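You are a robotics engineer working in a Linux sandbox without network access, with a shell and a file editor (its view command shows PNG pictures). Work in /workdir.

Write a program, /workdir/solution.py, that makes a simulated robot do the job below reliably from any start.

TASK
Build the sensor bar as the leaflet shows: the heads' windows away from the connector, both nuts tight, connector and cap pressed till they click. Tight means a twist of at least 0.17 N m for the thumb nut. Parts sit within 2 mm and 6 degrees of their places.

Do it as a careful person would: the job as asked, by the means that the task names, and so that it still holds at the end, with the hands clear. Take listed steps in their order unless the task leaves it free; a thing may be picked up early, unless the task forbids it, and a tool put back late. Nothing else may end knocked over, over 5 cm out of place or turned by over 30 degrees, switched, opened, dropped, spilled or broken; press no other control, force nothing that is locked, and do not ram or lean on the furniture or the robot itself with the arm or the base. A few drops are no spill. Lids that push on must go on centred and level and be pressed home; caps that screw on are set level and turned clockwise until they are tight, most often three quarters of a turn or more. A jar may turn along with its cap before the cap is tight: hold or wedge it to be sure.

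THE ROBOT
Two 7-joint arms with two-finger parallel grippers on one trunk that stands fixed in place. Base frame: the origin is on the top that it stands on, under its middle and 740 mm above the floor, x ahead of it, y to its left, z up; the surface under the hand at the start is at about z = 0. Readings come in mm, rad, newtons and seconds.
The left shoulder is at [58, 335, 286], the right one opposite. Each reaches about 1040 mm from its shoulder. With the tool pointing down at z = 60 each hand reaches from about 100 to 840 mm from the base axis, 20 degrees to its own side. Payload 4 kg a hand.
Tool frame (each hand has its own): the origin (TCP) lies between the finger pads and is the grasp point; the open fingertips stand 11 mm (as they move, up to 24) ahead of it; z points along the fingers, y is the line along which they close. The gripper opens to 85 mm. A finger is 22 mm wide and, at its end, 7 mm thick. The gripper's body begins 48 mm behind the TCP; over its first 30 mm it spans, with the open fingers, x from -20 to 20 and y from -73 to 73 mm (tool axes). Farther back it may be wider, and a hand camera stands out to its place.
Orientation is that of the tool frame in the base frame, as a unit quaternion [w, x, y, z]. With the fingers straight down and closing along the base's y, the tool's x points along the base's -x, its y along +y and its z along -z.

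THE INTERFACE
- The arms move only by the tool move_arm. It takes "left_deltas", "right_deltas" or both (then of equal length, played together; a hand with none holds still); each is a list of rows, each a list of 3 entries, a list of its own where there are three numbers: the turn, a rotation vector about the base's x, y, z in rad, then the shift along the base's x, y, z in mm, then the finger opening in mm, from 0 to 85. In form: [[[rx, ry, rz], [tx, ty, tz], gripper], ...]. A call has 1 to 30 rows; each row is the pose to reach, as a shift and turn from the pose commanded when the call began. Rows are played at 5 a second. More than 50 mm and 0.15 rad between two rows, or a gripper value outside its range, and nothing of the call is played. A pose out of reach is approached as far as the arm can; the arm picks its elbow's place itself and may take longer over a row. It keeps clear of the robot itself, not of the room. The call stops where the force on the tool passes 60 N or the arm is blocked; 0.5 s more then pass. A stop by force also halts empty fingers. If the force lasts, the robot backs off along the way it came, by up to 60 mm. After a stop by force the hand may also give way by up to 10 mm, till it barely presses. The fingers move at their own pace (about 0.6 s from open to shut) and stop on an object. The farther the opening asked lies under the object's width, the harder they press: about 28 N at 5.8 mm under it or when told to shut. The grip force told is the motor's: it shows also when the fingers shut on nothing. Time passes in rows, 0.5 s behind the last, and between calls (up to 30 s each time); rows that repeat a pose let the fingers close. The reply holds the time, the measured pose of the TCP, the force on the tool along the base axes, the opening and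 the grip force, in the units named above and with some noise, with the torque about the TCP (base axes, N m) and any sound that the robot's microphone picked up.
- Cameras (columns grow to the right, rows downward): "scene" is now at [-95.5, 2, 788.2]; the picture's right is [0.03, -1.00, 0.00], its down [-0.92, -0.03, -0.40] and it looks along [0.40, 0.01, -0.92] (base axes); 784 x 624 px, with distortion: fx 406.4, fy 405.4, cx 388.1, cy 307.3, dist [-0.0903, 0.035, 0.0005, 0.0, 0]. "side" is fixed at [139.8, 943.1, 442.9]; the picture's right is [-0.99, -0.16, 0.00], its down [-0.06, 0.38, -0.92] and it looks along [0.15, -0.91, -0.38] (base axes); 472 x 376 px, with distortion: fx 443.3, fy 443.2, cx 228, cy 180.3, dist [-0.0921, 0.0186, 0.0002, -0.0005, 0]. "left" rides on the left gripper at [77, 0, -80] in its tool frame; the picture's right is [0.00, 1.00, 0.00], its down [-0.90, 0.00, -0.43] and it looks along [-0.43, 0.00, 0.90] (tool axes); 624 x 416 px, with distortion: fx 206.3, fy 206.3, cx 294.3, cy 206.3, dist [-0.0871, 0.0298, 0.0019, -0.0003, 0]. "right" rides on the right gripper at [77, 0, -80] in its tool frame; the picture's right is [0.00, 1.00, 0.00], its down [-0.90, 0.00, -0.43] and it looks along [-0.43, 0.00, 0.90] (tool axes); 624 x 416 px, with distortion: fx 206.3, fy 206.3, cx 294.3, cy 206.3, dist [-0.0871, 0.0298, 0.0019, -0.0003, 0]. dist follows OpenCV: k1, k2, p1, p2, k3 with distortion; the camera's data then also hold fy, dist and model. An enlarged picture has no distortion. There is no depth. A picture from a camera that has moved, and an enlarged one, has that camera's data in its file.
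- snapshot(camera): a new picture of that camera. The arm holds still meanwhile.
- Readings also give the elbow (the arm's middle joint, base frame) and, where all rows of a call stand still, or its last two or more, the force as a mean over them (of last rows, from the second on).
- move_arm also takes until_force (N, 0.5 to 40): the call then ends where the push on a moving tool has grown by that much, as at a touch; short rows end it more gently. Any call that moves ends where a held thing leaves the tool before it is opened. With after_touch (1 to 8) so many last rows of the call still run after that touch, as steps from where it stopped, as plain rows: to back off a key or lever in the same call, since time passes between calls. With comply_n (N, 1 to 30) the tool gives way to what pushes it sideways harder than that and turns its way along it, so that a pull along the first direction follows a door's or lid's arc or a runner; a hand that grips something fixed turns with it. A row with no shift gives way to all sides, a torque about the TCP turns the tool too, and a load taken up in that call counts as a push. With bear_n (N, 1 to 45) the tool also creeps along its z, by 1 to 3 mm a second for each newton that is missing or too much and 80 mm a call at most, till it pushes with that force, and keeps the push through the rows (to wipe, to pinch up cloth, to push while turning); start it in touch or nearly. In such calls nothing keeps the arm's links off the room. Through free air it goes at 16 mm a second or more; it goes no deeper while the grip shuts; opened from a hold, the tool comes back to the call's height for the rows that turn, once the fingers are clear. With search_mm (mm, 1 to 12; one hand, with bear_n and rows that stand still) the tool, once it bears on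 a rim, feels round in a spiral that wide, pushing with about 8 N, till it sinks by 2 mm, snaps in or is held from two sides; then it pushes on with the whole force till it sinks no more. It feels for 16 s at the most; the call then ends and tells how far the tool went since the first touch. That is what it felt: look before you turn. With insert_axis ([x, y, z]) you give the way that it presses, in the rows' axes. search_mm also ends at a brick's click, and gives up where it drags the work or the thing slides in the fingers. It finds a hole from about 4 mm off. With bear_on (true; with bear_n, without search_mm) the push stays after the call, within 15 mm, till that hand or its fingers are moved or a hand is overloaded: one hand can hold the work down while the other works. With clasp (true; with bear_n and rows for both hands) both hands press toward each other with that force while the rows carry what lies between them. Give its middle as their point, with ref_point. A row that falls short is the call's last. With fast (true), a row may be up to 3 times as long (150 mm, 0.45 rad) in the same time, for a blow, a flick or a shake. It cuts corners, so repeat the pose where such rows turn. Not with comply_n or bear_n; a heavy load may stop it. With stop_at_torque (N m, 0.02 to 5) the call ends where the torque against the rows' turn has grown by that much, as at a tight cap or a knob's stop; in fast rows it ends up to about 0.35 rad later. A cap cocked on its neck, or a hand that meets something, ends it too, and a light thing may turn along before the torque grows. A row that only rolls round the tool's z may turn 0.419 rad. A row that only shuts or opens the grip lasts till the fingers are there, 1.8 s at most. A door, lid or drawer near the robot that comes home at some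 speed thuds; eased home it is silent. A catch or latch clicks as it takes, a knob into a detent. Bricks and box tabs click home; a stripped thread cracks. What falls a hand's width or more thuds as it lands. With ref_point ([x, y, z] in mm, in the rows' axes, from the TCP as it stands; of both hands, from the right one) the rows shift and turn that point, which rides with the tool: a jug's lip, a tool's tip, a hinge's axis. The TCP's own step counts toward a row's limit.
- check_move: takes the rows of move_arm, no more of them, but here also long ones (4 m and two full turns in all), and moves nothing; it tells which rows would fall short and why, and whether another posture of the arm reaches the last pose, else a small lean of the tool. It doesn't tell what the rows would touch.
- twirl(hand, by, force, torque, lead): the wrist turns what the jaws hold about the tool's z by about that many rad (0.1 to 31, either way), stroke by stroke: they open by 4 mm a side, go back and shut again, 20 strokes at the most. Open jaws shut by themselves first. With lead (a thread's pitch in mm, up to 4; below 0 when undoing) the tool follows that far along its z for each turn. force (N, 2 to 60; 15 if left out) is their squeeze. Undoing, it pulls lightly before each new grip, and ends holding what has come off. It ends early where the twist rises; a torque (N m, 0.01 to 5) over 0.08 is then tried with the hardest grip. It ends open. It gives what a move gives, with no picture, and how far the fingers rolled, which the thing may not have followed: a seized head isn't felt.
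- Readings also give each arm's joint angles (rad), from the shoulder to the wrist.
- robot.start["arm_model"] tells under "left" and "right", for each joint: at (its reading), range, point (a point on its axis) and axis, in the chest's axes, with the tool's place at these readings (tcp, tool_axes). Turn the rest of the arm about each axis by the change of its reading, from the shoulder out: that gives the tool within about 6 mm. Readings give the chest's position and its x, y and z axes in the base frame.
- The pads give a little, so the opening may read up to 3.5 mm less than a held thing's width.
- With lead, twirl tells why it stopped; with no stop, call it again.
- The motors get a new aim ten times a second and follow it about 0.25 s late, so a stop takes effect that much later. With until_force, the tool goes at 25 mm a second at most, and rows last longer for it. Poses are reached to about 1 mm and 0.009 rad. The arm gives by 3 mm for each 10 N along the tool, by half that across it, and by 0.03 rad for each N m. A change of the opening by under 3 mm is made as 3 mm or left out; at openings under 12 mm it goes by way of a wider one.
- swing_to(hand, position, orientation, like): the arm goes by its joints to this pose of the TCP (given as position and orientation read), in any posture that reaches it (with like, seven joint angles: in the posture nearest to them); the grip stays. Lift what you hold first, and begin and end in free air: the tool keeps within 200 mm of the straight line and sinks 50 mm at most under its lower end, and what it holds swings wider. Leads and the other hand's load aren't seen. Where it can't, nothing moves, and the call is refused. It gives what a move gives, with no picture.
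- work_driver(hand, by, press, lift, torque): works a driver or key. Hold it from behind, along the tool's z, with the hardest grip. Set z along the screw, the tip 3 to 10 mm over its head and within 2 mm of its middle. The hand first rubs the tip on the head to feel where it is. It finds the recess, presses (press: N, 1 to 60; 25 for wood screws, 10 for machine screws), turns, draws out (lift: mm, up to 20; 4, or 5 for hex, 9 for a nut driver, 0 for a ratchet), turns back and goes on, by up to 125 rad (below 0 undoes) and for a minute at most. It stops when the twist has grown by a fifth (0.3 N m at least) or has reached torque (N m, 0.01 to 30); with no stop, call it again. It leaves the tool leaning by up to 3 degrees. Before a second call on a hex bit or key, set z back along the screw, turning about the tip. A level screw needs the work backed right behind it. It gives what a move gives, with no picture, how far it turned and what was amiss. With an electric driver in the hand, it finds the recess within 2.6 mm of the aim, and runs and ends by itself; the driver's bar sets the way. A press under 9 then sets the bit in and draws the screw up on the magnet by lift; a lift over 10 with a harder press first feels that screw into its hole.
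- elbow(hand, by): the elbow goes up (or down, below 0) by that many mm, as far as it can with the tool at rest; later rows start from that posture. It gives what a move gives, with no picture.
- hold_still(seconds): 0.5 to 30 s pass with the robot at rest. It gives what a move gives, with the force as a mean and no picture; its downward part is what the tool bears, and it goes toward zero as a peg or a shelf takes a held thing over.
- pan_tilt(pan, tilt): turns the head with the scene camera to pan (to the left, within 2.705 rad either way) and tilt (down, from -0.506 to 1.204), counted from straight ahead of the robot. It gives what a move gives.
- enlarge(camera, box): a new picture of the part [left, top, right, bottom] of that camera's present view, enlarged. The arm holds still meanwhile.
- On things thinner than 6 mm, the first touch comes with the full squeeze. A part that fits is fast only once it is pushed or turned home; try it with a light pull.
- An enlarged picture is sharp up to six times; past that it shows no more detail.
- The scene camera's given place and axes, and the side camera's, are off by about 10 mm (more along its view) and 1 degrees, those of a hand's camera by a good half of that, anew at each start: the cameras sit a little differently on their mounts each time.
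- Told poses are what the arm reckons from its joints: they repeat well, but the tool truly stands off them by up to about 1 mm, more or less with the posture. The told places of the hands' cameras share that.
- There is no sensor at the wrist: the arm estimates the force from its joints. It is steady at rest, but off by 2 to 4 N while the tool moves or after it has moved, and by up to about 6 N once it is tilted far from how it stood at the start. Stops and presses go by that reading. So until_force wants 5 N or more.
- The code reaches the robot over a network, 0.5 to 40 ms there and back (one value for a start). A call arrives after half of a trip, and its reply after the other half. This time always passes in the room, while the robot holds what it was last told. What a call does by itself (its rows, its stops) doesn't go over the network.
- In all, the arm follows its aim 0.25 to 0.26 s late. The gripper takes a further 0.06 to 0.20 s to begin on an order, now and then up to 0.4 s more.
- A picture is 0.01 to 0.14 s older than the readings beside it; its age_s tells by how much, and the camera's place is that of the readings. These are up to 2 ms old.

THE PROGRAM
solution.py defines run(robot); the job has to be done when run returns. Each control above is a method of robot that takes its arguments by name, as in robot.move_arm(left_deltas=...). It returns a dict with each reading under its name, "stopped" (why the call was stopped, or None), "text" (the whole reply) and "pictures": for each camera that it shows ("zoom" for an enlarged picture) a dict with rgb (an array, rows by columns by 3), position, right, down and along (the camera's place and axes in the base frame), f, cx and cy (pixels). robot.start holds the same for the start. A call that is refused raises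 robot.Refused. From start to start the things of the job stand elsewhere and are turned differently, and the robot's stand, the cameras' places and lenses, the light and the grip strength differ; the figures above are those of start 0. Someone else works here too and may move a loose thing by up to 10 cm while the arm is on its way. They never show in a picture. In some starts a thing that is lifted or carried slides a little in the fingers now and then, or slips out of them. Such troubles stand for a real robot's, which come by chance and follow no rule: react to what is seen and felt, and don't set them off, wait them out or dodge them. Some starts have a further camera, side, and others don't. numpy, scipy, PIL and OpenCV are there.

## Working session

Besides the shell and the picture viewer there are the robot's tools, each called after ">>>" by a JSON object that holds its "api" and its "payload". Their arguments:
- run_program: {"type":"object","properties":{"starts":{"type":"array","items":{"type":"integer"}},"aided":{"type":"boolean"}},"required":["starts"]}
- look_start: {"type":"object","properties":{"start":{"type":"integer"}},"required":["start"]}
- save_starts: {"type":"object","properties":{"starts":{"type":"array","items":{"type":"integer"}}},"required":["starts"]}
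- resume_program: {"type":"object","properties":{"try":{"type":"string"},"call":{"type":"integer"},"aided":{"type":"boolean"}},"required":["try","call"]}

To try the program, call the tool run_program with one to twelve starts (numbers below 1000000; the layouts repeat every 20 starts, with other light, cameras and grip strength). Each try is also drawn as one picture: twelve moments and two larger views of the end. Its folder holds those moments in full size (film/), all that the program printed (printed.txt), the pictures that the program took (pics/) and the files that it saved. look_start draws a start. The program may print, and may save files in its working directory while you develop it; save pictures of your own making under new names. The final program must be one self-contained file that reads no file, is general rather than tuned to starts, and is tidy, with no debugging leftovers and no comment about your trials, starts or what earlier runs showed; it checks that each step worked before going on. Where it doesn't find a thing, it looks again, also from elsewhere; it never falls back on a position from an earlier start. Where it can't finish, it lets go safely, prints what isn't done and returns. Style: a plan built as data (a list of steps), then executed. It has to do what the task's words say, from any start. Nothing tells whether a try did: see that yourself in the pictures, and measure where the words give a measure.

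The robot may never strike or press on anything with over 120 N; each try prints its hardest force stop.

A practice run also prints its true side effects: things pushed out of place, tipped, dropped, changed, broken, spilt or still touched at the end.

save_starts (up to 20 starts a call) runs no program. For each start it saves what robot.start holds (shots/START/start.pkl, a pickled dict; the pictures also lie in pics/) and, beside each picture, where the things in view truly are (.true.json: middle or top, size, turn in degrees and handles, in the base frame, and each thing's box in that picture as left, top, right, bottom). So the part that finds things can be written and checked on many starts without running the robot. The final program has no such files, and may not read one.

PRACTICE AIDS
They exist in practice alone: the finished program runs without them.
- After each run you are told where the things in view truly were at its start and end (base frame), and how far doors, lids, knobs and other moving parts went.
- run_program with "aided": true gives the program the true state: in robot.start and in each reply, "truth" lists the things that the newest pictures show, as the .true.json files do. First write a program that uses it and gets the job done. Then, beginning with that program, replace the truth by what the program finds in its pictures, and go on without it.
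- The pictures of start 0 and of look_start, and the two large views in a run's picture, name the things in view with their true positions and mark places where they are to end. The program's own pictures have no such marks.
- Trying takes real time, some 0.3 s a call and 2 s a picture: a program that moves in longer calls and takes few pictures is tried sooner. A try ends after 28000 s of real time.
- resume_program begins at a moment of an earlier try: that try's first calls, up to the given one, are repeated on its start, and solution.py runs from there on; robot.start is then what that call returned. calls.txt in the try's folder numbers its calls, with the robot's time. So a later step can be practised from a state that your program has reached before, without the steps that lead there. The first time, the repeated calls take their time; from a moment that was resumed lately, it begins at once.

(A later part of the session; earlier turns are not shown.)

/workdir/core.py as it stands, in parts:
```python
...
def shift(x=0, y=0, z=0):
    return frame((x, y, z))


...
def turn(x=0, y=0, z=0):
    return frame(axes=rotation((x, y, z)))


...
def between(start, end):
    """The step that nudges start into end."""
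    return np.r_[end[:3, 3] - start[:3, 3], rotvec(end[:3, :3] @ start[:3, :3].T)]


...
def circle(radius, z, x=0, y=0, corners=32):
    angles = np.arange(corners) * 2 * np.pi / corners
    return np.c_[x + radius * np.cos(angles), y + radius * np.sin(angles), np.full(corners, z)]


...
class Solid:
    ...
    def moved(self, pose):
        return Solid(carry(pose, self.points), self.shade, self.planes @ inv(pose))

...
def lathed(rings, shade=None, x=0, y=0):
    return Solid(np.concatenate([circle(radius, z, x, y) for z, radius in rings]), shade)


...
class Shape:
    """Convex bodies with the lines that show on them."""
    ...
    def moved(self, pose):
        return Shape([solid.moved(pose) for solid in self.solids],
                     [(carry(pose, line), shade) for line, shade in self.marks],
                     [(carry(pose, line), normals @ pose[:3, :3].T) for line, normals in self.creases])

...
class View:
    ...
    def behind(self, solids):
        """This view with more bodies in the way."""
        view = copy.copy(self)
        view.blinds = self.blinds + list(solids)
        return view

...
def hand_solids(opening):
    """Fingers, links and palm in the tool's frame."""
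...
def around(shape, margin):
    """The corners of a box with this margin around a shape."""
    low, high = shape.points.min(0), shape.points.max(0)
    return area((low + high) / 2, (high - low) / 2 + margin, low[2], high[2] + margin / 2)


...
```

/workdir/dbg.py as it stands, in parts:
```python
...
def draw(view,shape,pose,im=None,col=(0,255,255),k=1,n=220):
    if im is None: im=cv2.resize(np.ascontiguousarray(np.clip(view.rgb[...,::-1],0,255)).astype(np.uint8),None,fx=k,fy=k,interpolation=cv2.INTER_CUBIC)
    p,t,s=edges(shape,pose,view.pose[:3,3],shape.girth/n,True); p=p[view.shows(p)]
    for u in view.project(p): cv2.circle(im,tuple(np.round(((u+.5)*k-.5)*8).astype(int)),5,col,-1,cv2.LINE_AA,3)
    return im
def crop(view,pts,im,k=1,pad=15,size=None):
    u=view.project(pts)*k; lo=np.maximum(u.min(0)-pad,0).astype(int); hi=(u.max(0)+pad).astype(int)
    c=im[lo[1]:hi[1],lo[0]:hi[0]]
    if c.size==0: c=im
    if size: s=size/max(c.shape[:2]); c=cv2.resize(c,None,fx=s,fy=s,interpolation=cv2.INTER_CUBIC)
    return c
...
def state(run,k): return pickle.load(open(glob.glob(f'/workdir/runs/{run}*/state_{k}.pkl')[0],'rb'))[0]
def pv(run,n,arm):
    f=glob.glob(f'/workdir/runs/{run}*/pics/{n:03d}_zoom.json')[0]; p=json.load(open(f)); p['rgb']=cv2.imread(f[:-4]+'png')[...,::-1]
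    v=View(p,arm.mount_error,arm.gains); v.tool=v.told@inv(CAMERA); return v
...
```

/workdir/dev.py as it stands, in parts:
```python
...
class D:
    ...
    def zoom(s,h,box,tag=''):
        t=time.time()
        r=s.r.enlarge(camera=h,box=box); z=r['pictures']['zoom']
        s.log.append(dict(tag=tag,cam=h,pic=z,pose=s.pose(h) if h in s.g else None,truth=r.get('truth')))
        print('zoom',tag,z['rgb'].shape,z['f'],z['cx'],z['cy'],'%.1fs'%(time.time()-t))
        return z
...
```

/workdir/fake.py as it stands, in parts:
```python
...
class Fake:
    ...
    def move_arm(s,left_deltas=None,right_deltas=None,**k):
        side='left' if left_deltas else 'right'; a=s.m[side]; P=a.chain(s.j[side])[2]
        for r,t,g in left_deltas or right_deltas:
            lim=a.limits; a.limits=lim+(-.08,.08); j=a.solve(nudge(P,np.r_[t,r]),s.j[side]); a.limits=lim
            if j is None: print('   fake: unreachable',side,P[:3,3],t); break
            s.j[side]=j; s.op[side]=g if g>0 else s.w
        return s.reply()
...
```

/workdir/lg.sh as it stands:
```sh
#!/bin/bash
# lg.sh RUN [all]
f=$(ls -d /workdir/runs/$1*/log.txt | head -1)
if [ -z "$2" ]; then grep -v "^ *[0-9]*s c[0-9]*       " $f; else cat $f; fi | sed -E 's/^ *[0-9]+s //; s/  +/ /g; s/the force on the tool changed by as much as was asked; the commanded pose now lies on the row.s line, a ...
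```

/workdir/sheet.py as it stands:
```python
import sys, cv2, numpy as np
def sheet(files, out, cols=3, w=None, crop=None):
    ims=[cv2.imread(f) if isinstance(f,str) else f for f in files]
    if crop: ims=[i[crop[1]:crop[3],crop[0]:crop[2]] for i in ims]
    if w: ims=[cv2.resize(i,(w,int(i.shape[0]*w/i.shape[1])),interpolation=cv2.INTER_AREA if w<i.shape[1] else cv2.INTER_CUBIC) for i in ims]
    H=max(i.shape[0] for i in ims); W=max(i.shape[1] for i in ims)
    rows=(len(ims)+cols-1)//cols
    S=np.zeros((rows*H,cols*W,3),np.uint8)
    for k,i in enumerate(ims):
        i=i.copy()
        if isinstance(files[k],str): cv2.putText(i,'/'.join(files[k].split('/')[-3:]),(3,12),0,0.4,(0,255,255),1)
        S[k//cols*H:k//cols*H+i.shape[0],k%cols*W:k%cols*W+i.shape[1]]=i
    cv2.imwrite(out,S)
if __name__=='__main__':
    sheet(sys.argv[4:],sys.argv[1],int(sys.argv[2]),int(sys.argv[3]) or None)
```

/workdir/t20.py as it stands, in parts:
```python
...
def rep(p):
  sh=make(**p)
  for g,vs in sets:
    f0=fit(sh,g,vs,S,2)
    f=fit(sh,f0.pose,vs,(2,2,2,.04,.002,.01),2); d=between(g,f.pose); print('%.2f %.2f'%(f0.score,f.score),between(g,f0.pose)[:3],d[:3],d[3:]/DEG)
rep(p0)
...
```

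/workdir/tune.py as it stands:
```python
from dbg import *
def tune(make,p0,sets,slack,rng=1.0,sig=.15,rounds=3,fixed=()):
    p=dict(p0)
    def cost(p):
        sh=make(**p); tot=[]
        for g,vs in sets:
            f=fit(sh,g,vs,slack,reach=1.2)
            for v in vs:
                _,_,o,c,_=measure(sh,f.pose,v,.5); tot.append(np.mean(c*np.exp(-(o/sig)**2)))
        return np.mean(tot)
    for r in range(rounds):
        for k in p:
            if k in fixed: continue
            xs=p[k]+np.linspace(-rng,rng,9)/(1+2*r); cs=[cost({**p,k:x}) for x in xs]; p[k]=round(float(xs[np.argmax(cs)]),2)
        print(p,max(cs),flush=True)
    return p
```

```bash
cd /workdir && ./lg.sh 020 | grep -v "bears_out" ; ./lg.sh 020 all | tail -9; R=runs/020_start1; python3 sheet.py v/a.jpg 2 800 $(ls $R/fit*refine* | sed -n '3p;7p') $(ls $R/fit*measure_load* | sed -n '1p;$p') $(ls $R/fit*measure_bar* | tail -1) $(ls $R/fit*measure_load* | tail -2 | head -1)
```

```text
c261 STEP 5 connector
c263 update nut True [434.94 56.85 0. ] yaw 5.7 tilt 0.0
c263 update red lens True [397.16 -53.78 0. ] yaw 3.4 tilt 0.0
c263 search connector [423.16 11.32 9.5 ] yaw 146.4 tilt 90.0
c263 search connector [423.1 11.36 9.5 ] yaw 146.6 tilt 90.0
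c263 update connector False [421.66 10.47 9.5 ] yaw -32.5 tilt 90.0
c264 search connector [423.81 10.58 9.5 ] yaw 144.6 tilt 90.0
c264 update connector True [423.81 10.58 9.5 ] yaw 144.6 tilt 90.0
c264 fit 7 refine score 0.46 sup 0.61 [0. 0. 0.29] [ 0.11 -0.08 0.14]
c264 fit 8 refine score 0.46 sup 0.61 [0.04 0.53 0.91] [ 0.35 -1.31 0.19]
c269 fit 9 refine score 0.72 sup 1.12 [-0.09 0.26 1.24] [-0.05 0.04 0.07]
c269 fit 10 refine score 0.72 sup 1.11 [-0.2 -0.26 0.08] [0.07 0.37 0.01]
c273 take connector left [401.94 -20.19 27.36] yaw -125.4 tilt 145.0 w 12.0 op 22.0 cost 0.6
c281 fit 11 measure_load score 0.82 sup 0.80 [-0.83 -1.46 -1.87] [-2.18 1.25 0.01]
c281 measure_load [ 20.56 -0.02 -38.83] yaw 90.2 tilt 52.3
c288 search connector [480.03 275.16 0. ] yaw 1.4 tilt 0.0
c288 search connector [479.12 277.15 0. ] yaw 1.5 tilt 0.0
c288 update connector False [480. 274.25 0. ] yaw 150.4 tilt 0.0
c289 search connector [479.98 276.12 0. ] yaw 1.8 tilt 0.0
c289 update connector True [479.98 276.12 0. ] yaw 1.8 tilt 0.0
c289 fit 16 refine score 0.66 sup 1.02 [ 0.02 -0.01 0.39] [ 0.09 -0.04 1.51]
c289 fit 17 refine score 0.66 sup 1.03 [-0.01 -0.51 1.44] [ 0.85 -0.02 1.14]
c294 fit 18 refine score 0.66 sup 1.03 [ 0.19 -0.19 0.39] [ 0.09 -0.05 -2.76]
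c294 fit 19 refine score 0.67 sup 1.04 [-0.01 -0.36 1.21] [ 0.78 0.05 -3.6 ]
c298 take connector left [479.98 276.12 38.68] yaw -88.2 tilt 180.0 w 12.0 op 22.0 cost -9.0
c303 fit 20 measure_load score 0.58 sup 0.53 [ 0.04 0.28 -0.14] [ 0.19 0. -0. ]
c303 measure_load [ 0.63 -0.04 -38.47] yaw -0.0 tilt 0.3
c306 fit 21 measure_load score 0.75 sup 0.83 [ 0.12 0.69 -2.18] [-2.17 -0.01 0. ]
c306 measure_load [ 1.33 -0.16 -40.64] yaw -0.0 tilt 1.9
c306 fit 22 measure_bar score 0.74 sup 0.79 [ 0.19 0.95 -0.28] [ 0.09 0. -0.08]
c309 fit 23 measure_load score 0.76 sup 0.85 [ 0.03 0.05 -0.2 ] [-0.45 -0. 0. ]
c309 measure_load [ 1.38 -0.19 -40.84] yaw -0.0 tilt 2.3
c309 fit 24 measure_bar score 0.72 sup 0.79 [-0.3 -0.32 -0.03] [-0.02 0.01 0.03]
c314 put_in connector over goal [-0.4 0.52 -0.43]
c317 TROUBLE the left hand stopped short: None
c311 move_arm left {'until_force': 8} [316.2 -47.4 66.5] F [-0.1 1.6 1.1] op 11.9 t 572.9 
c312 move_arm left {'until_force': 8} [316.7 -47.6 59.5] F [-0.9 4.3 7.4] op 11.9 t 574.7 
c313 move_arm left {'bear_n': 10, 'search_mm': 2} [316.2 -47. 53. ] F [-1.5 1.8 8.3] op 11.9 t 591.4 
c314 move_arm left [316. -46.8 53. ] F [ 1.6 -0.4 3.2] op 11.9 t 592.3 
c314 put_in connector over goal [-0.4 0.52 -0.43]
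c315 move_arm left {'until_force': 30} [315.9 -46.7 51.6] F [-2.3 5.6 18.5] op 11.9 t 595.1 
c316 move_arm left [315.8 -46.6 51.6] F [0.1 2.1 2.2] op 22.0 t 596.6 
c317 move_arm left [315.9 -47.9 73.5] F [0.1 2.3 0.4] op 21.5 t 598.0 
c317 TROUBLE the left hand stopped short: None
```

View /workdir/v/a.jpg

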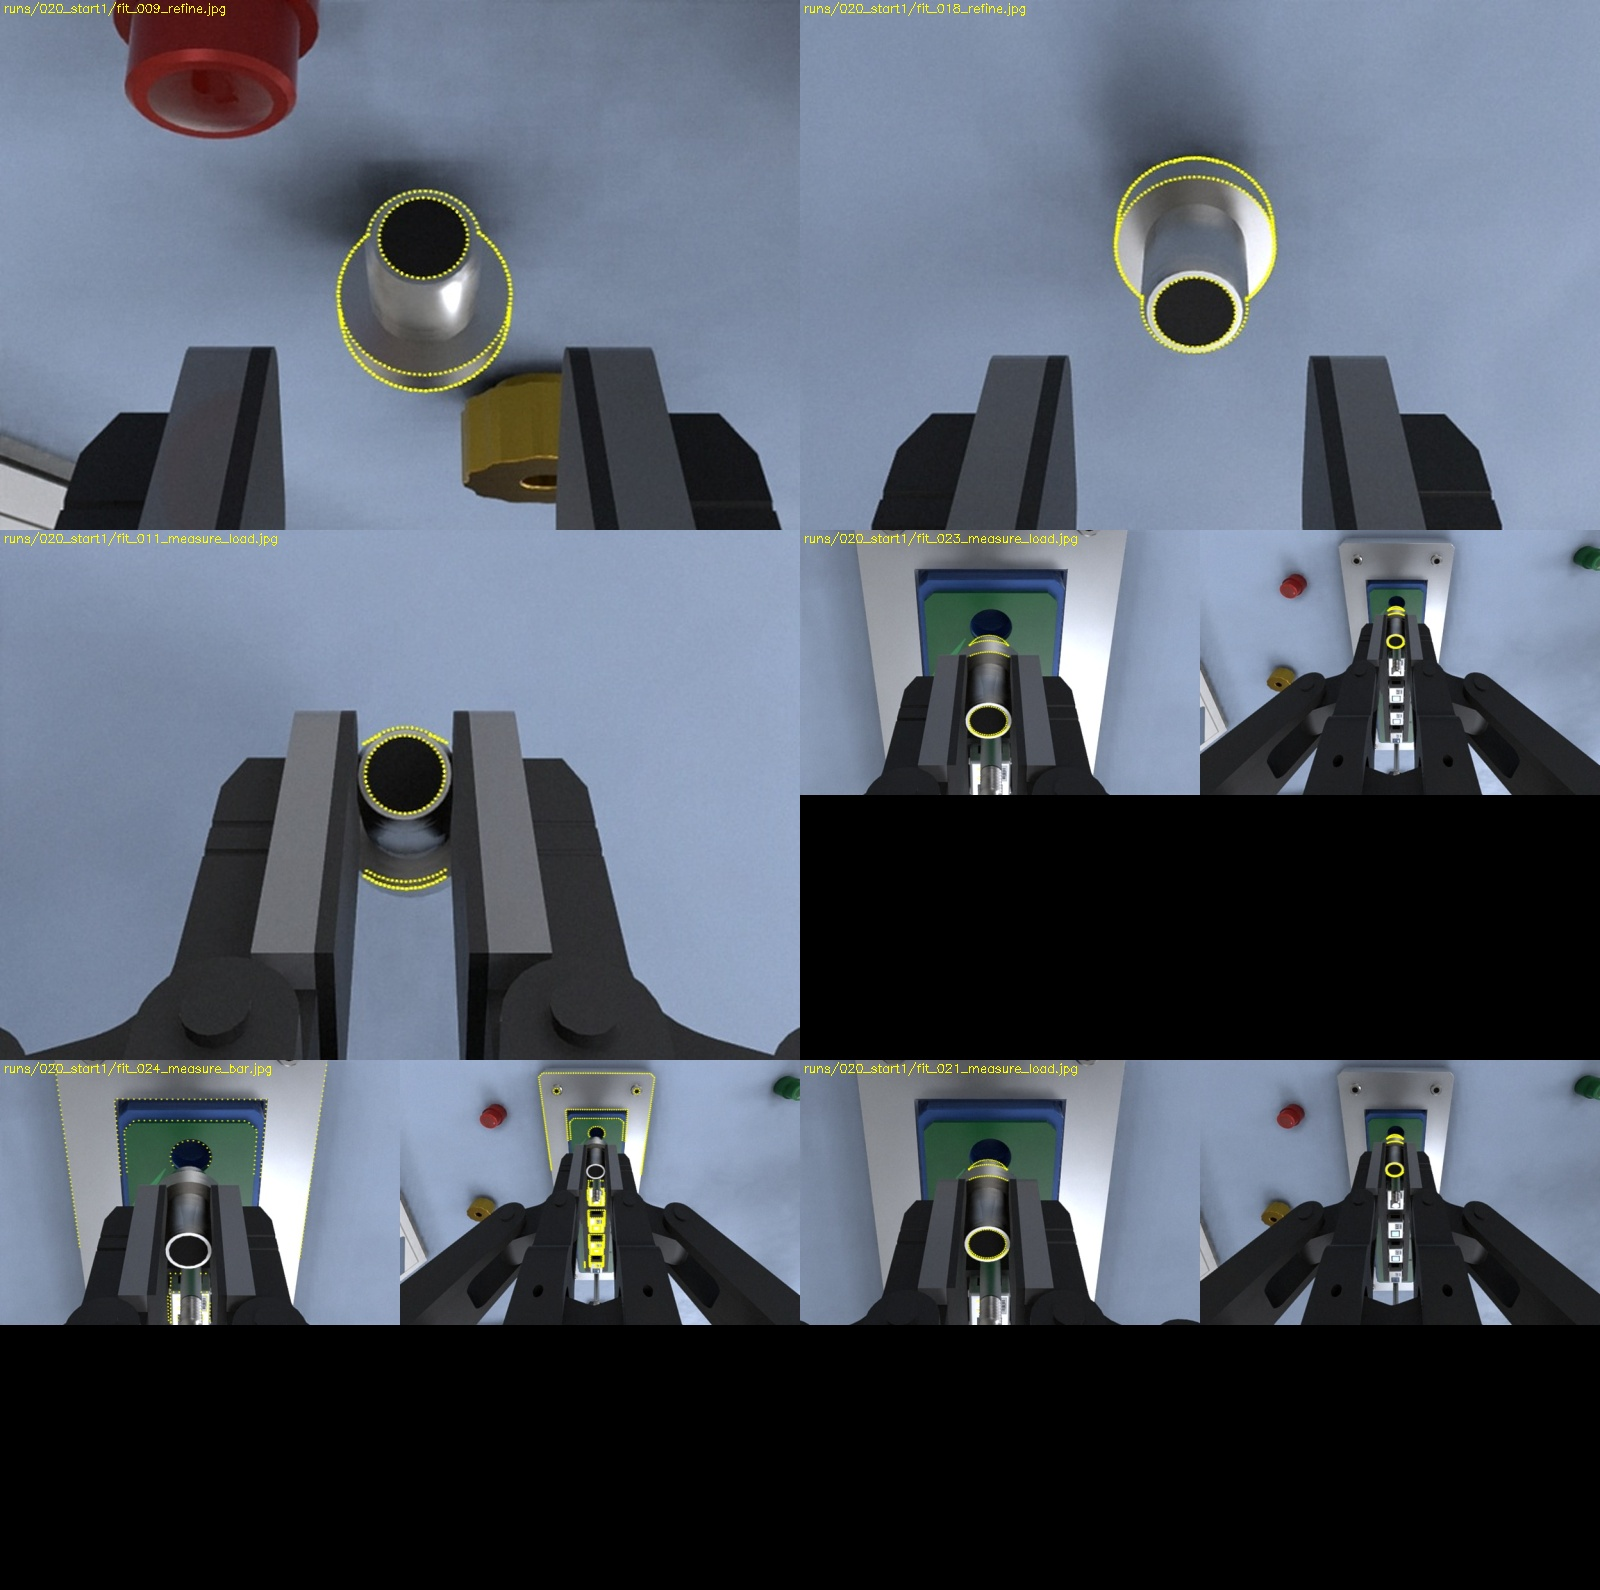

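```bash
cd /workdir && cat > solution.py <<'E'
import sys; sys.path.insert(0,'/workdir')
import numpy as np
def run(robot):
    still=[[[0,0,0],[0,0,0],0]]*3
    def show(r): print(r['left_position'],r['left_force'],r['left_opening'],r['left_grasp_force'],r['clock'],r['stopped'],'||',[l for l in r['text'].split('\n') if not l.startswith(('left','right','chest','head','clock'))])
    print(list(robot.start.keys()))
    for f in (14,18,22,26,30,36):
        show(robot.move_arm(left_deltas=still,bear_n=f))
    show(robot.hold_still(seconds=1))
    for i in range(4): show(robot.move_arm(left_deltas=[[[0,0,0],[0,0,3],0]]*3))
    robot.enlarge(camera='left',box=[230,150,360,300])
E
```

```text
(no output)
```

>>> {"api": "resume_program", "payload": {"try": "020_start1", "call": 314}}

```text
start 1: the program ran to its end; ended at 605 s after 12 calls; force stops 0; side effects: sb connector is still touched; picture: runs/021_start1/film.png
truly, at the start (base frame, mm): circuit board middle [317.0, 358.0, 17.0], turned -110.0 degrees; light baffle middle [507.0, 415.0, 12.0], turned -166.0 degrees; cover plate middle [243.0, 389.0, 16.0], turned -110.0 degrees; sensor head middle [180.0, -170.0, 24.0], turned -98.0 degrees; red lens middle [397.0, -53.0, 8.0], turned -117.0 degrees; sensor head middle [173.0, -219.0, 24.0], turned -98.0 degrees; green lens middle [169.0, -77.0, 8.0], turned 89.0 degrees; sensor head middle [165.0, -269.0, 24.0], turned -98.0 degrees; yellow lens middle [469.0, -350.0, 8.0], turned -18.0 degrees; sensor head middle [158.0, -318.0, 24.0], turned -98.0 degrees; purple lens middle [328.0, -436.0, 8.0], turned -130.0 degrees; thumb nut middle [213.0, 92.0, 7.0], turned -139.0 degrees; thumb nut middle [435.0, 57.0, 7.0], turned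 10.0 degrees; round connector middle [415.0, -1.0, 10.0], turned -125.0 degrees; connector cap middle [447.0, -240.0, 7.0], turned -8.0 degrees; leaflet middle [598.0, -63.0, 133.0], turned -98.0 degrees
truly, at the end (base frame, mm): circuit board middle [315.0, 50.0, 24.0], turned -90.0 degrees; light baffle middle [507.0, 415.0, 12.0], turned -166.0 degrees; cover plate middle [243.0, 389.0, 16.0], turned -110.0 degrees; sensor head middle [315.0, 78.0, 31.0], turned -90.0 degrees; red lens middle [397.0, -53.0, 8.0], turned -117.0 degrees; sensor head middle [315.0, 114.0, 31.0], turned -90.0 degrees; green lens middle [169.0, -77.0, 8.0], turned 89.0 degrees; sensor head middle [315.0, 42.0, 31.0], turned -90.0 degrees; yellow lens middle [469.0, -350.0, 8.0], turned -18.0 degrees; sensor head middle [315.0, 6.0, 31.0], turned -90.0 degrees; purple lens middle [328.0, -436.0, 8.0], turned -130.0 degrees; thumb nut middle [213.0, 92.0, 7.0], turned -139.0 degrees; thumb nut middle [435.0, 57.0, 7.0], turned 10.0 degrees; round connector middle [315.0, -45.0, 26.0], turned 60.0 degrees; connector cap middle [447.0, -240.0, 7.0], turned -8.0 degrees; bar base middle [315.0, 50.0, 34.0], turned -90.0 degrees
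['stopped', 'text', 'clock', 'left_position', 'left_orientation', 'left_force', 'left_moment', 'left_opening', 'left_grasp_force', 'left_joint angles', 'left_elbow', 'right_position', 'right_orientation', 'right_force', 'right_moment', 'right_opening', 'right_grasp_force', 'right_joint angles', 'right_elbow', "left joints allow a turn about the tool's z of", 'chest position', 'chest axes', 'head pan, tilt', 'pictures', 'arm_model']
[315.6, -46.7, 51.8] [0.6, 1.8, 11.4] 11.9 23.9 593.5 None || ['heard: snap']
[315.7, -46.7, 51.7] [-1.7, 3.4, 17.8] 11.9 24.1 594.6 None || []
[315.7, -46.7, 51.7] [-1.0, 4.4, 21.8] 11.9 23.7 595.7 None || []
[316.1, -46.2, 50.7] [-1.6, 5.9, 24.7] 11.9 23.8 596.8 None || []
[316.1, -46.0, 50.3] [-2.3, 8.2, 30.4] 11.9 24.2 598.0 None || []
[316.2, -46.0, 50.2] [-3.3, 8.5, 36.3] 11.9 23.7 599.1 None || []
[316.3, -46.1, 50.1] [-3.2, 8.3, 36.0] 11.9 23.8 600.6 None || []
[316.3, -46.3, 50.1] [-2.4, 6.8, 30.2] 11.9 23.8 601.8 None || []
[316.4, -46.3, 50.2] [-1.4, 5.3, 23.9] 11.9 23.6 602.9 None || []
[316.4, -46.3, 50.2] [-0.4, 3.8, 17.8] 11.9 23.5 604.0 None || []
[316.4, -46.3, 50.2] [0.6, 2.0, 11.5] 11.9 23.6 605.1 None || []
```

```bash
cd /workdir && export OMP_NUM_THREADS=1 OPENBLAS_NUM_THREADS=1 && ls runs/020_start1/pics | grep png | tr '\n' ' '; cat > t25.py <<'E'
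from tune import *
b=state('019',5); arm=b.arms[0]
def V(r,n,op): v=pv(r,n,arm); return v.behind([s.moved(v.tool) for s in hand_solids(op)])
N=sorted(int(f.split('/')[-1][:3]) for f in glob.glob('runs/020*/pics/*zoom.png'))
def make(sr,f0,f1,fr,br,h,tr,dr,dz,c):
    return Shape([lathed([(0, sr-1), (1, sr), (f0, sr)], -BLUE), lathed([(f0, fr), (f1, fr)], -BLUE), lathed([(f1, br), (h-c, br), (h, br-c)], -BLUE)],
    [(circle(dr, h+dz), DARK)],[(circle(radius, z), np.zeros((0, 3))) for z, radius in ((0, sr-1), (f0, fr), (f1, fr))])
p0=dict(sr=6,f0=8.5,f1=13.6,fr=9.5,br=5.8,h=28,tr=0,dr=4.5,dz=0,c=.8)
ly=shift(423.8,10.6,9.5)@turn(z=144.6*DEG)@turn(x=-np.pi/2)
if ly[0,2]>0: ly=ly@turn(x=np.pi)
up=shift(480,276.1,0)
sets=[(ly,[V('020',N[1],23)]),(ly,[V('020',N[2],22)]),(ly,[V('020',N[3],22)]),(up,[V('020',N[6],22)]),(up,[V('020',N[7],22)]),(up,[V('020',N[8],22)])]
for n in N[9],N[10],N[12]:
    v=V('020',n,11.9); sets.append((v.tool@DOWN@shift(.6,0,-38.8),[v]))
ly2=shift(423.8,10.6,9.5)@turn(z=54.6*DEG)@turn(y=-np.pi/2)
sets+=[(ly2,[V('019',310,23)]),(ly2,[V('019',308,23)])]
for i in range(3): sets[i]=(ly2,sets[i][1])
S=(2,2,.1,.002,.002,.01)
def rep(p):
  sh=make(**p); ims=[]
  for g,vs in sets:
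    f0=fit(sh,g,vs,S,2)
    f=fit(sh,f0.pose,vs,(2,2,2,.002,.002,.01),2); d=between(g,f.pose); print('%.2f %.2f'%(f0.score,f.score),between(g,f0.pose)[:3],d[:3],d[3:]/DEG)
    ims.append(crop(vs[0],around(sh.moved(g),2),draw(vs[0],sh,f0.pose,k=3,n=60),k=3,size=400,pad=0))
  sheet(ims,'v/a.jpg',4)
rep(p0)
p=tune(make,p0,sets,S,rng=.6,rounds=2,fixed=('tr','dz','h'),sig=.15); rep(p)
E
python3 t25.py
```

```text
301_zoom.png 303_zoom.png 304_zoom.png 308_zoom.png 310_zoom.png 322_zoom.png 330_zoom.png 331_zoom.png 334_zoom.png 336_zoom.png 346_zoom.png 348_zoom.png 349_zoom.png 351_zoom.png 352_zoom.png 0.41 0.42 [-0.17  0.48 -0.01] [-0.28 -0.68 -1.8 ] [ 0.01 -0.01  0.27]
0.46 0.46 [ 0.   -0.2   0.01] [0.02 0.74 1.61] [ 0.06 -0.04 -0.  ]
0.67 0.66 [0.52 1.51 0.06] [0.16 1.03 0.58] [ 0.01 -0.01  0.11]
0.43 0.42 [-0.78  0.69 -0.  ] [-0.95  1.52 -0.71] [0.03 0.01 0.01]
0.65 0.66 [-0.01  0.2   0.02] [ 0.   -0.09  0.56] [ 0.08 -0.04  0.03]
0.68 0.68 [ 0.01 -0.04  0.02] [ 0.02 -0.3   0.86] [ 0.14 -0.02  0.03]
0.16 0.16 [-0.74 -0.59 -0.  ] [-0.7  -0.8   0.12] [-0.    0.01 -0.02]
0.59 0.59 [0.05 0.15 0.03] [0.06 0.04 0.18] [ 0.03 -0.04 -0.04]
0.61 0.64 [ 0.23 -0.05 -0.03] [ 0.23  0.5  -0.79] [-0.09 -0.01 -0.  ]
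0.55 0.53 [0.19 1.11 0.02] [0.52 1.54 1.02] [ 0.07 -0.05  0.05]
0.49 0.45 [0.47 1.44 0.01] [0.67 1.69 0.94] [ 0.07 -0.05  0.14]
{'sr': 6.3, 'f0': 8.5, 'f1': 13.6, 'fr': 9.5, 'br': 5.65, 'h': 28, 'tr': 0, 'dr': 4.5, 'dz': 0, 'c': 1.1} 0.33389754068689725
{'sr': 6.3, 'f0': 8.5, 'f1': 13.7, 'fr': 9.5, 'br': 5.7, 'h': 28, 'tr': 0, 'dr': 4.5, 'dz': 0, 'c': 1.15} 0.33801770918074747
0.37 0.38 [-0.22  0.19 -0.01] [-0.33 -0.72 -1.43] [ 0.01 -0.    0.23]
0.43 0.44 [ 0.01 -0.17  0.02] [0.02 0.31 0.84] [ 0.01 -0.01 -0.02]
0.69 0.69 [0.5  1.49 0.05] [0.25 1.14 0.4 ] [-0.11  0.08  0.11]
0.45 0.44 [ 0.05 -0.88 -0.  ] [ 0.11 -0.53 -0.57] [ 0.   -0.01  0.02]
0.65 0.67 [0.   0.18 0.03] [-0.01 -0.46  1.21] [ 0.1  -0.03  0.07]
0.69 0.68 [ 0.   -0.04  0.04] [ 0.02 -0.48  1.41] [ 0.11 -0.02  0.01]
0.16 0.14 [-0.54 -0.62 -0.  ] [-0.87 -0.83  0.28] [-0.    0.   -0.07]
0.65 0.65 [0.05 0.1  0.04] [ 0.06 -0.03  0.21] [-0.02 -0.04 -0.03]
0.71 0.71 [ 0.18 -0.08 -0.04] [ 0.19  0.44 -0.74] [-0.07  0.03 -0.01]
0.53 0.53 [0.21 1.13 0.02] [0.33 1.28 0.37] [ 0.02 -0.01 -0.04]
0.46 0.46 [ 0.51  1.46 -0.  ] [ 0.48  1.42 -0.16] [ 0.05 -0.04 -0.06]
```

View /workdir/v/a.jpg

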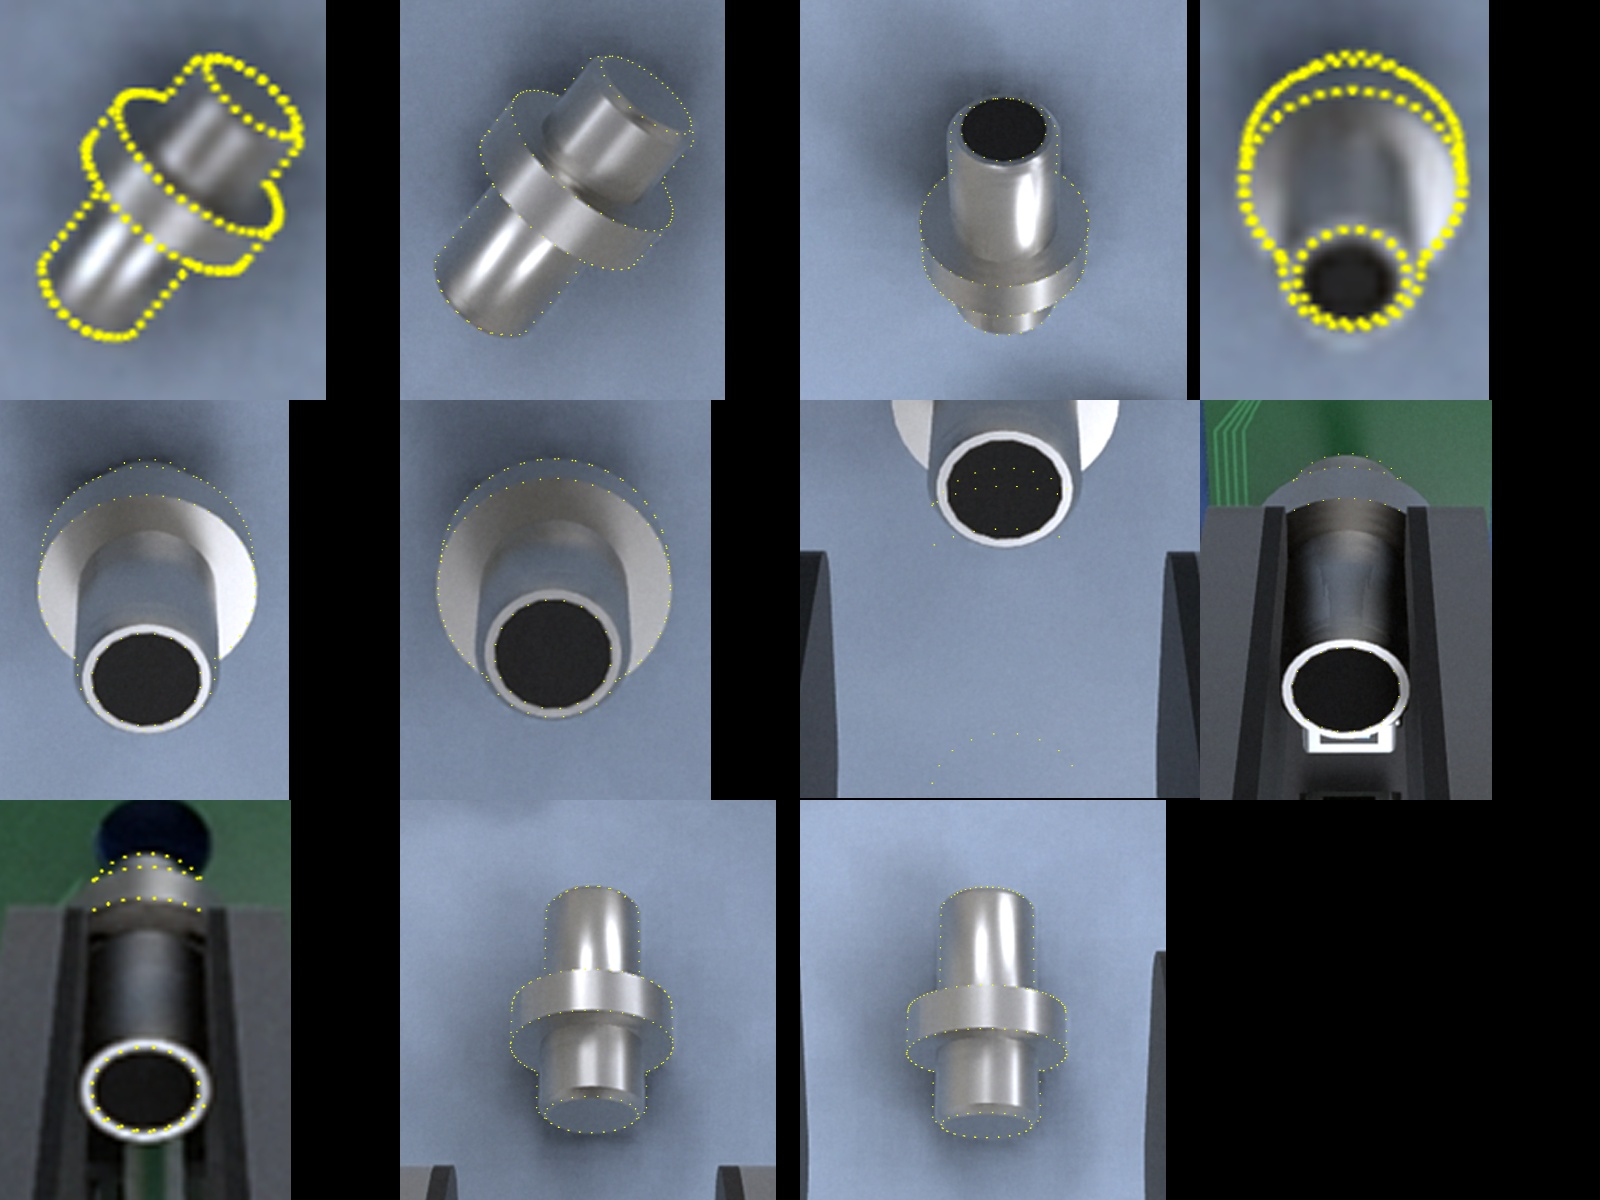

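```bash
cd /workdir; ls; wc -l src/*.py; cat src/a_head.py src/b_shapes.py
```

```text
E5.pkl
__pycache__
ba.py
ba2.py
build.sh
core.py
data.py
dbg.py
dev.py
drv.py
dump.py
ed.py
fake.py
fakeall.sh
geo.py
harness.py
kin.py
lg.sh
m1.py
m2.py
pics
runs
sheet.py
shots
solution.py
src
src_old1
src_old2
start0
t1.py
t10.py
t11.py
t12.py
t13.py
t14.py
t15.py
t16.py
t17.py
t18.py
t19.py
t2.py
t20.py
t21.py
t22.py
t23.py
t24.py
t25.py
t3.py
t4.py
t5.py
t6.py
t7.py
t8.py
t9.py
tsurvey.py
tune.py
v
  100 src/a_head.py
  139 src/b_shapes.py
  217 src/c_vision.py
  143 src/d_kinds.py
  242 src/e_arm.py
  105 src/f_room.py
  310 src/g_bench.py
  346 src/h_hands.py
   40 src/i_plan.py
 1642 total
"""Builds the sensor bar with two arms.

Parts are found by matching their shapes to the pictures, taken with a grasp
that is planned against what stands around, measured in the fingers, and set in
under force control. Lengths are in mm, angles in rad, poses are 4 x 4 frames.
"""
import contextlib
import copy
import functools
import itertools
import operator
from dataclasses import dataclass, field, replace

import cv2
import numpy as np
from numpy.linalg import inv, norm
from scipy.ndimage import gaussian_filter1d, maximum_filter
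from scipy.optimize import least_squares
from scipy.spatial import ConvexHull
from scipy.spatial.transform import Rotation

DEG = np.pi / 180


class Trouble(Exception):
    """A move or a check has failed; the step may be tried again."""


class NoWay(Trouble):
    """An arm can't get there; nothing has moved."""


def persist(action, choices):
    """Tries an action with each of these choices till it works."""
    for choice in choices[:-1]:
        with contextlib.suppress(Trouble):
            return action(choice)
    return action(choices[-1])


# ---------------------------------------------------------------- frames

def frame(place=(0, 0, 0), axes=None):
    pose = np.eye(4)
    pose[:3, 3] = place
    if axes is not None:
        pose[:3, :3] = axes
    return pose


def shift(x=0, y=0, z=0):
    return frame((x, y, z))


def rotation(vector):
    return cv2.Rodrigues(np.array(vector, float))[0]


def rotvec(axes):
    return Rotation.from_matrix(axes[:3, :3]).as_rotvec()


def turn(x=0, y=0, z=0):
    return frame(axes=rotation((x, y, z)))


def carry(pose, points):
    return np.asarray(points, float) @ pose[:3, :3].T + pose[:3, 3]


def nudge(pose, step):
    """The pose shifted by step[:3] and turned about its origin by step[3:]."""
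    return frame(pose[:3, 3] + step[:3], rotation(step[3:]) @ pose[:3, :3])


def between(start, end):
    """The step that nudges start into end."""
    return np.r_[end[:3, 3] - start[:3, 3], rotvec(end[:3, :3] @ start[:3, :3].T)]


def apart(one, other):
    return norm(one[:3, 3] - other[:3, 3])


def angle_between(one, other):
    return norm(between(one, other)[3:])


def heading(pose, axis=0):
    return np.arctan2(pose[1, axis], pose[0, axis])


def flattened(pose):
    """The pose with its place and heading, level on the bench."""
    return shift(*pose[:2, 3]) @ turn(z=heading(pose))


def unit(vectors):
    return vectors / (norm(vectors, axis=-1, keepdims=True) + 1e-9)


# ---------------------------------------------------------------- shapes

def tint(red, green, blue):
    """The way in colour space from grey to this colour; it counts twice as much as light."""
    colour = np.array([red, green, blue], float)
    return 2 * unit(colour - colour.mean())


ANY = np.zeros(3)
LIGHT = unit(np.ones(3))
DARK = -LIGHT
BLUE, GREEN, RED = tint(50, 80, 130), tint(50, 96, 55), tint(126, 50, 50)
YELLOW, PURPLE = tint(144, 128, 55), tint(88, 55, 112)
ORANGE, BRASS = tint(183, 103, 42), tint(137, 107, 41)
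MAT = np.array([135, 150, 175])     # the bench's colour, by which pictures are balanced


def circle(radius, z, x=0, y=0, corners=32):
    angles = np.arange(corners) * 2 * np.pi / corners
    return np.c_[x + radius * np.cos(angles), y + radius * np.sin(angles), np.full(corners, z)]


def oblong(length, width, z, x=0, y=0, corner=0.01):
    a, b, c = length / 2, width / 2, corner
    half = np.array([[a, c - b], [a, b - c], [a - c, b], [c - a, b]])
    return np.c_[np.r_[half, -half] + (x, y), np.full(8, z)]


class Solid:
    """A convex body. Its outline differs from what lies behind by `shade`."""

    def __init__(self, points, shade=None, planes=None):
        self.points, self.shade, self.planes = np.asarray(points, float), shade, planes
        if planes is None:
            self.planes = np.unique(ConvexHull(self.points).equations.round(5), axis=0)

    def moved(self, pose):
        return Solid(carry(pose, self.points), self.shade, self.planes @ inv(pose))

    def hides(self, eye, points, grown):
        """Which of the points lie behind this body, seen from the eye."""
        height = self.planes[:, :3] @ eye + self.planes[:, 3] - grown
        slope = self.planes[:, :3] @ (points - eye).T + 1e-12
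        cross = -height[:, None] / slope
        enters = np.where(slope < 0, cross, 0).max(0)
        leaves = np.where(slope > 0, cross, 1).min(0)
        return enters < leaves

    def distance(self, points):
        """How far outside the points are, at least."""
        return (self.planes[:, :3] @ points.T + self.planes[:, 3:]).max(0)


def slab(length, width, low, high, shade=None, x=0, y=0, corner=0.01):
    return Solid(np.r_[oblong(length, width, low, x, y, corner),
                       oblong(length, width, high, x, y, corner)], shade)


def lathed(rings, shade=None, x=0, y=0):
    return Solid(np.concatenate([circle(radius, z, x, y) for z, radius in rings]), shade)


def box_creases(length, width, low, high):
    corners = np.array(list(itertools.product((-1, 1), repeat=3)))
    half, middle = np.array([length, width, high - low]) / 2, (0, 0, (low + high) / 2)
    return [(np.array([a, b]) * half + middle, np.diag(a)[a == b])
            for a, b in itertools.combinations(corners, 2) if (a == b).sum() == 2]


@dataclass
class Shape:
    """Convex bodies with the lines that show on them."""
    solids: list
    marks: list = field(default_factory=list)       # closed lines, with their inside's shade
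    creases: list = field(default_factory=list)     # fine lines, with the normals of their faces

    def moved(self, pose):
        return Shape([solid.moved(pose) for solid in self.solids],
                     [(carry(pose, line), shade) for line, shade in self.marks],
                     [(carry(pose, line), normals @ pose[:3, :3].T) for line, normals in self.creases])

    def __add__(self, other):
        return Shape(self.solids + other.solids, self.marks + other.marks, self.creases + other.creases)

    def points(self):
        return np.concatenate([solid.points for solid in self.solids])

    def girth(self):
        """About the length of its outline."""
        return 3 * np.ptp(self.points, axis=0).max()


# The bar's frame: x along it toward the connector, from midway between the studs.
STUDS, SEATS, POCKETS, SOCKET = (-82, 82), (-54, -18, 18, 54), (-50, -14, 22, 58), 110
BASE_TOP, STUD_TOP = 19, 60

JIG = Shape(
    [slab(280, 80, 0, 15, x=15, corner=3),
     Solid(np.r_[oblong(224.6, 46.4, 15, 15), oblong(222, 44, BASE_TOP, 15, corner=3)], unit(BLUE / 2 + DARK))]
    + [lathed([(BASE_TOP, 3), (STUD_TOP - 2, 3), (STUD_TOP, 2)], x=x) for x in STUDS],
    [(circle(1.95, 18, 15 + x, y), DARK) for x in (-128, 128) for y in (-28, 28)]
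    + [(circle(6.3, BASE_TOP, SOCKET), DARK), (oblong(280, 80, 15, 15, corner=3), ANY)])
TRAY = Shape([slab(220, 170, 0, 15, -BLUE, corner=6), slab(190, 8, 15, 19, y=-58)],
             [(circle(6.5, 15, 30, 58), DARK)])
RACK = Shape([slab(148, 88, -12, 0)])       # what board and cover each lie on
LEAFLET = Shape([slab(420, 297, -2, 0, LIGHT, y=148.5).moved(shift(z=6) @ turn(x=60 * DEG)),
                 Solid([(x, y, z) for x in (-209, 209) for y, z in ((3, 0), (150, 258), (193, 0))])])
BOARD = Shape(
    [slab(214, 40, 0, 2, GREEN, x=15, corner=3), slab(143.6, 26, 2, 10.3, -GREEN, corner=1)],
    [(circle(3.3, 2, x), -GREEN) for x in STUDS] + [(circle(6.25, 2, SOCKET), -GREEN)]
    + [(oblong(23.4, 15.4, 10.3, x), DARK) for x in POCKETS])
BAFFLE = Shape(
    [slab(184, 40, 0, 24, DARK, corner=3)],
    [(circle(3.5, 24, x), DARK) for x in STUDS] + [(circle(9, 24, x), ANY) for x in SEATS])
COVER = Shape(
    [slab(184, 40, 0, 8, ANY, corner=3)],
    [(circle(3.5, 8, x), DARK) for x in STUDS] + [(circle(7.25, 8, x), ANY) for x in SEATS])
HEAD = Shape(
    [Solid(np.concatenate([oblong(19.9, 11.9, z) for z in (0, 10)]
                          + [oblong(21, 13, z, corner=0.55) for z in (0.55, 9.45)]), ANY)],
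    [(oblong(8.85, 8.25, 10.1, -4), DARK), (oblong(6.25, 5.8, 10.1, -4), unit(BLUE / 2 + LIGHT)),
     (oblong(7.5, 6.3, 10.1, 5.55, -2.45), ANY)],
    box_creases(20.5, 12.5, 0.25, 9.8))
CONNECTOR = Shape(
    [lathed([(0, 5), (1, 6), (8.5, 6)], -BLUE), lathed([(8.5, 9.5), (13.6, 9.5)], -BLUE),
     lathed([(13.6, 5.8), (27, 5.8), (28, 5)], -BLUE)],
    [(circle(4.5, 28), DARK)],
    [(circle(radius, z), np.zeros((0, 3))) for z, radius in ((0, 5), (8.5, 9.5), (13.6, 9.5))])
NUT = Shape([lathed([(0, 11.6), (14, 11.6)], BRASS)], [(circle(3.4, 14), DARK)])
CAP = Shape([lathed([(0, 8.5), (13, 8.5), (14, 7.6)], ORANGE)])


def lens_shape(shade):
    return Shape([lathed([(0, 8.1), (8.5, 8.1)], shade),
                  lathed([(8.5, 6.6), (15.1, 6.6), (16, 5.7)], shade)])
```

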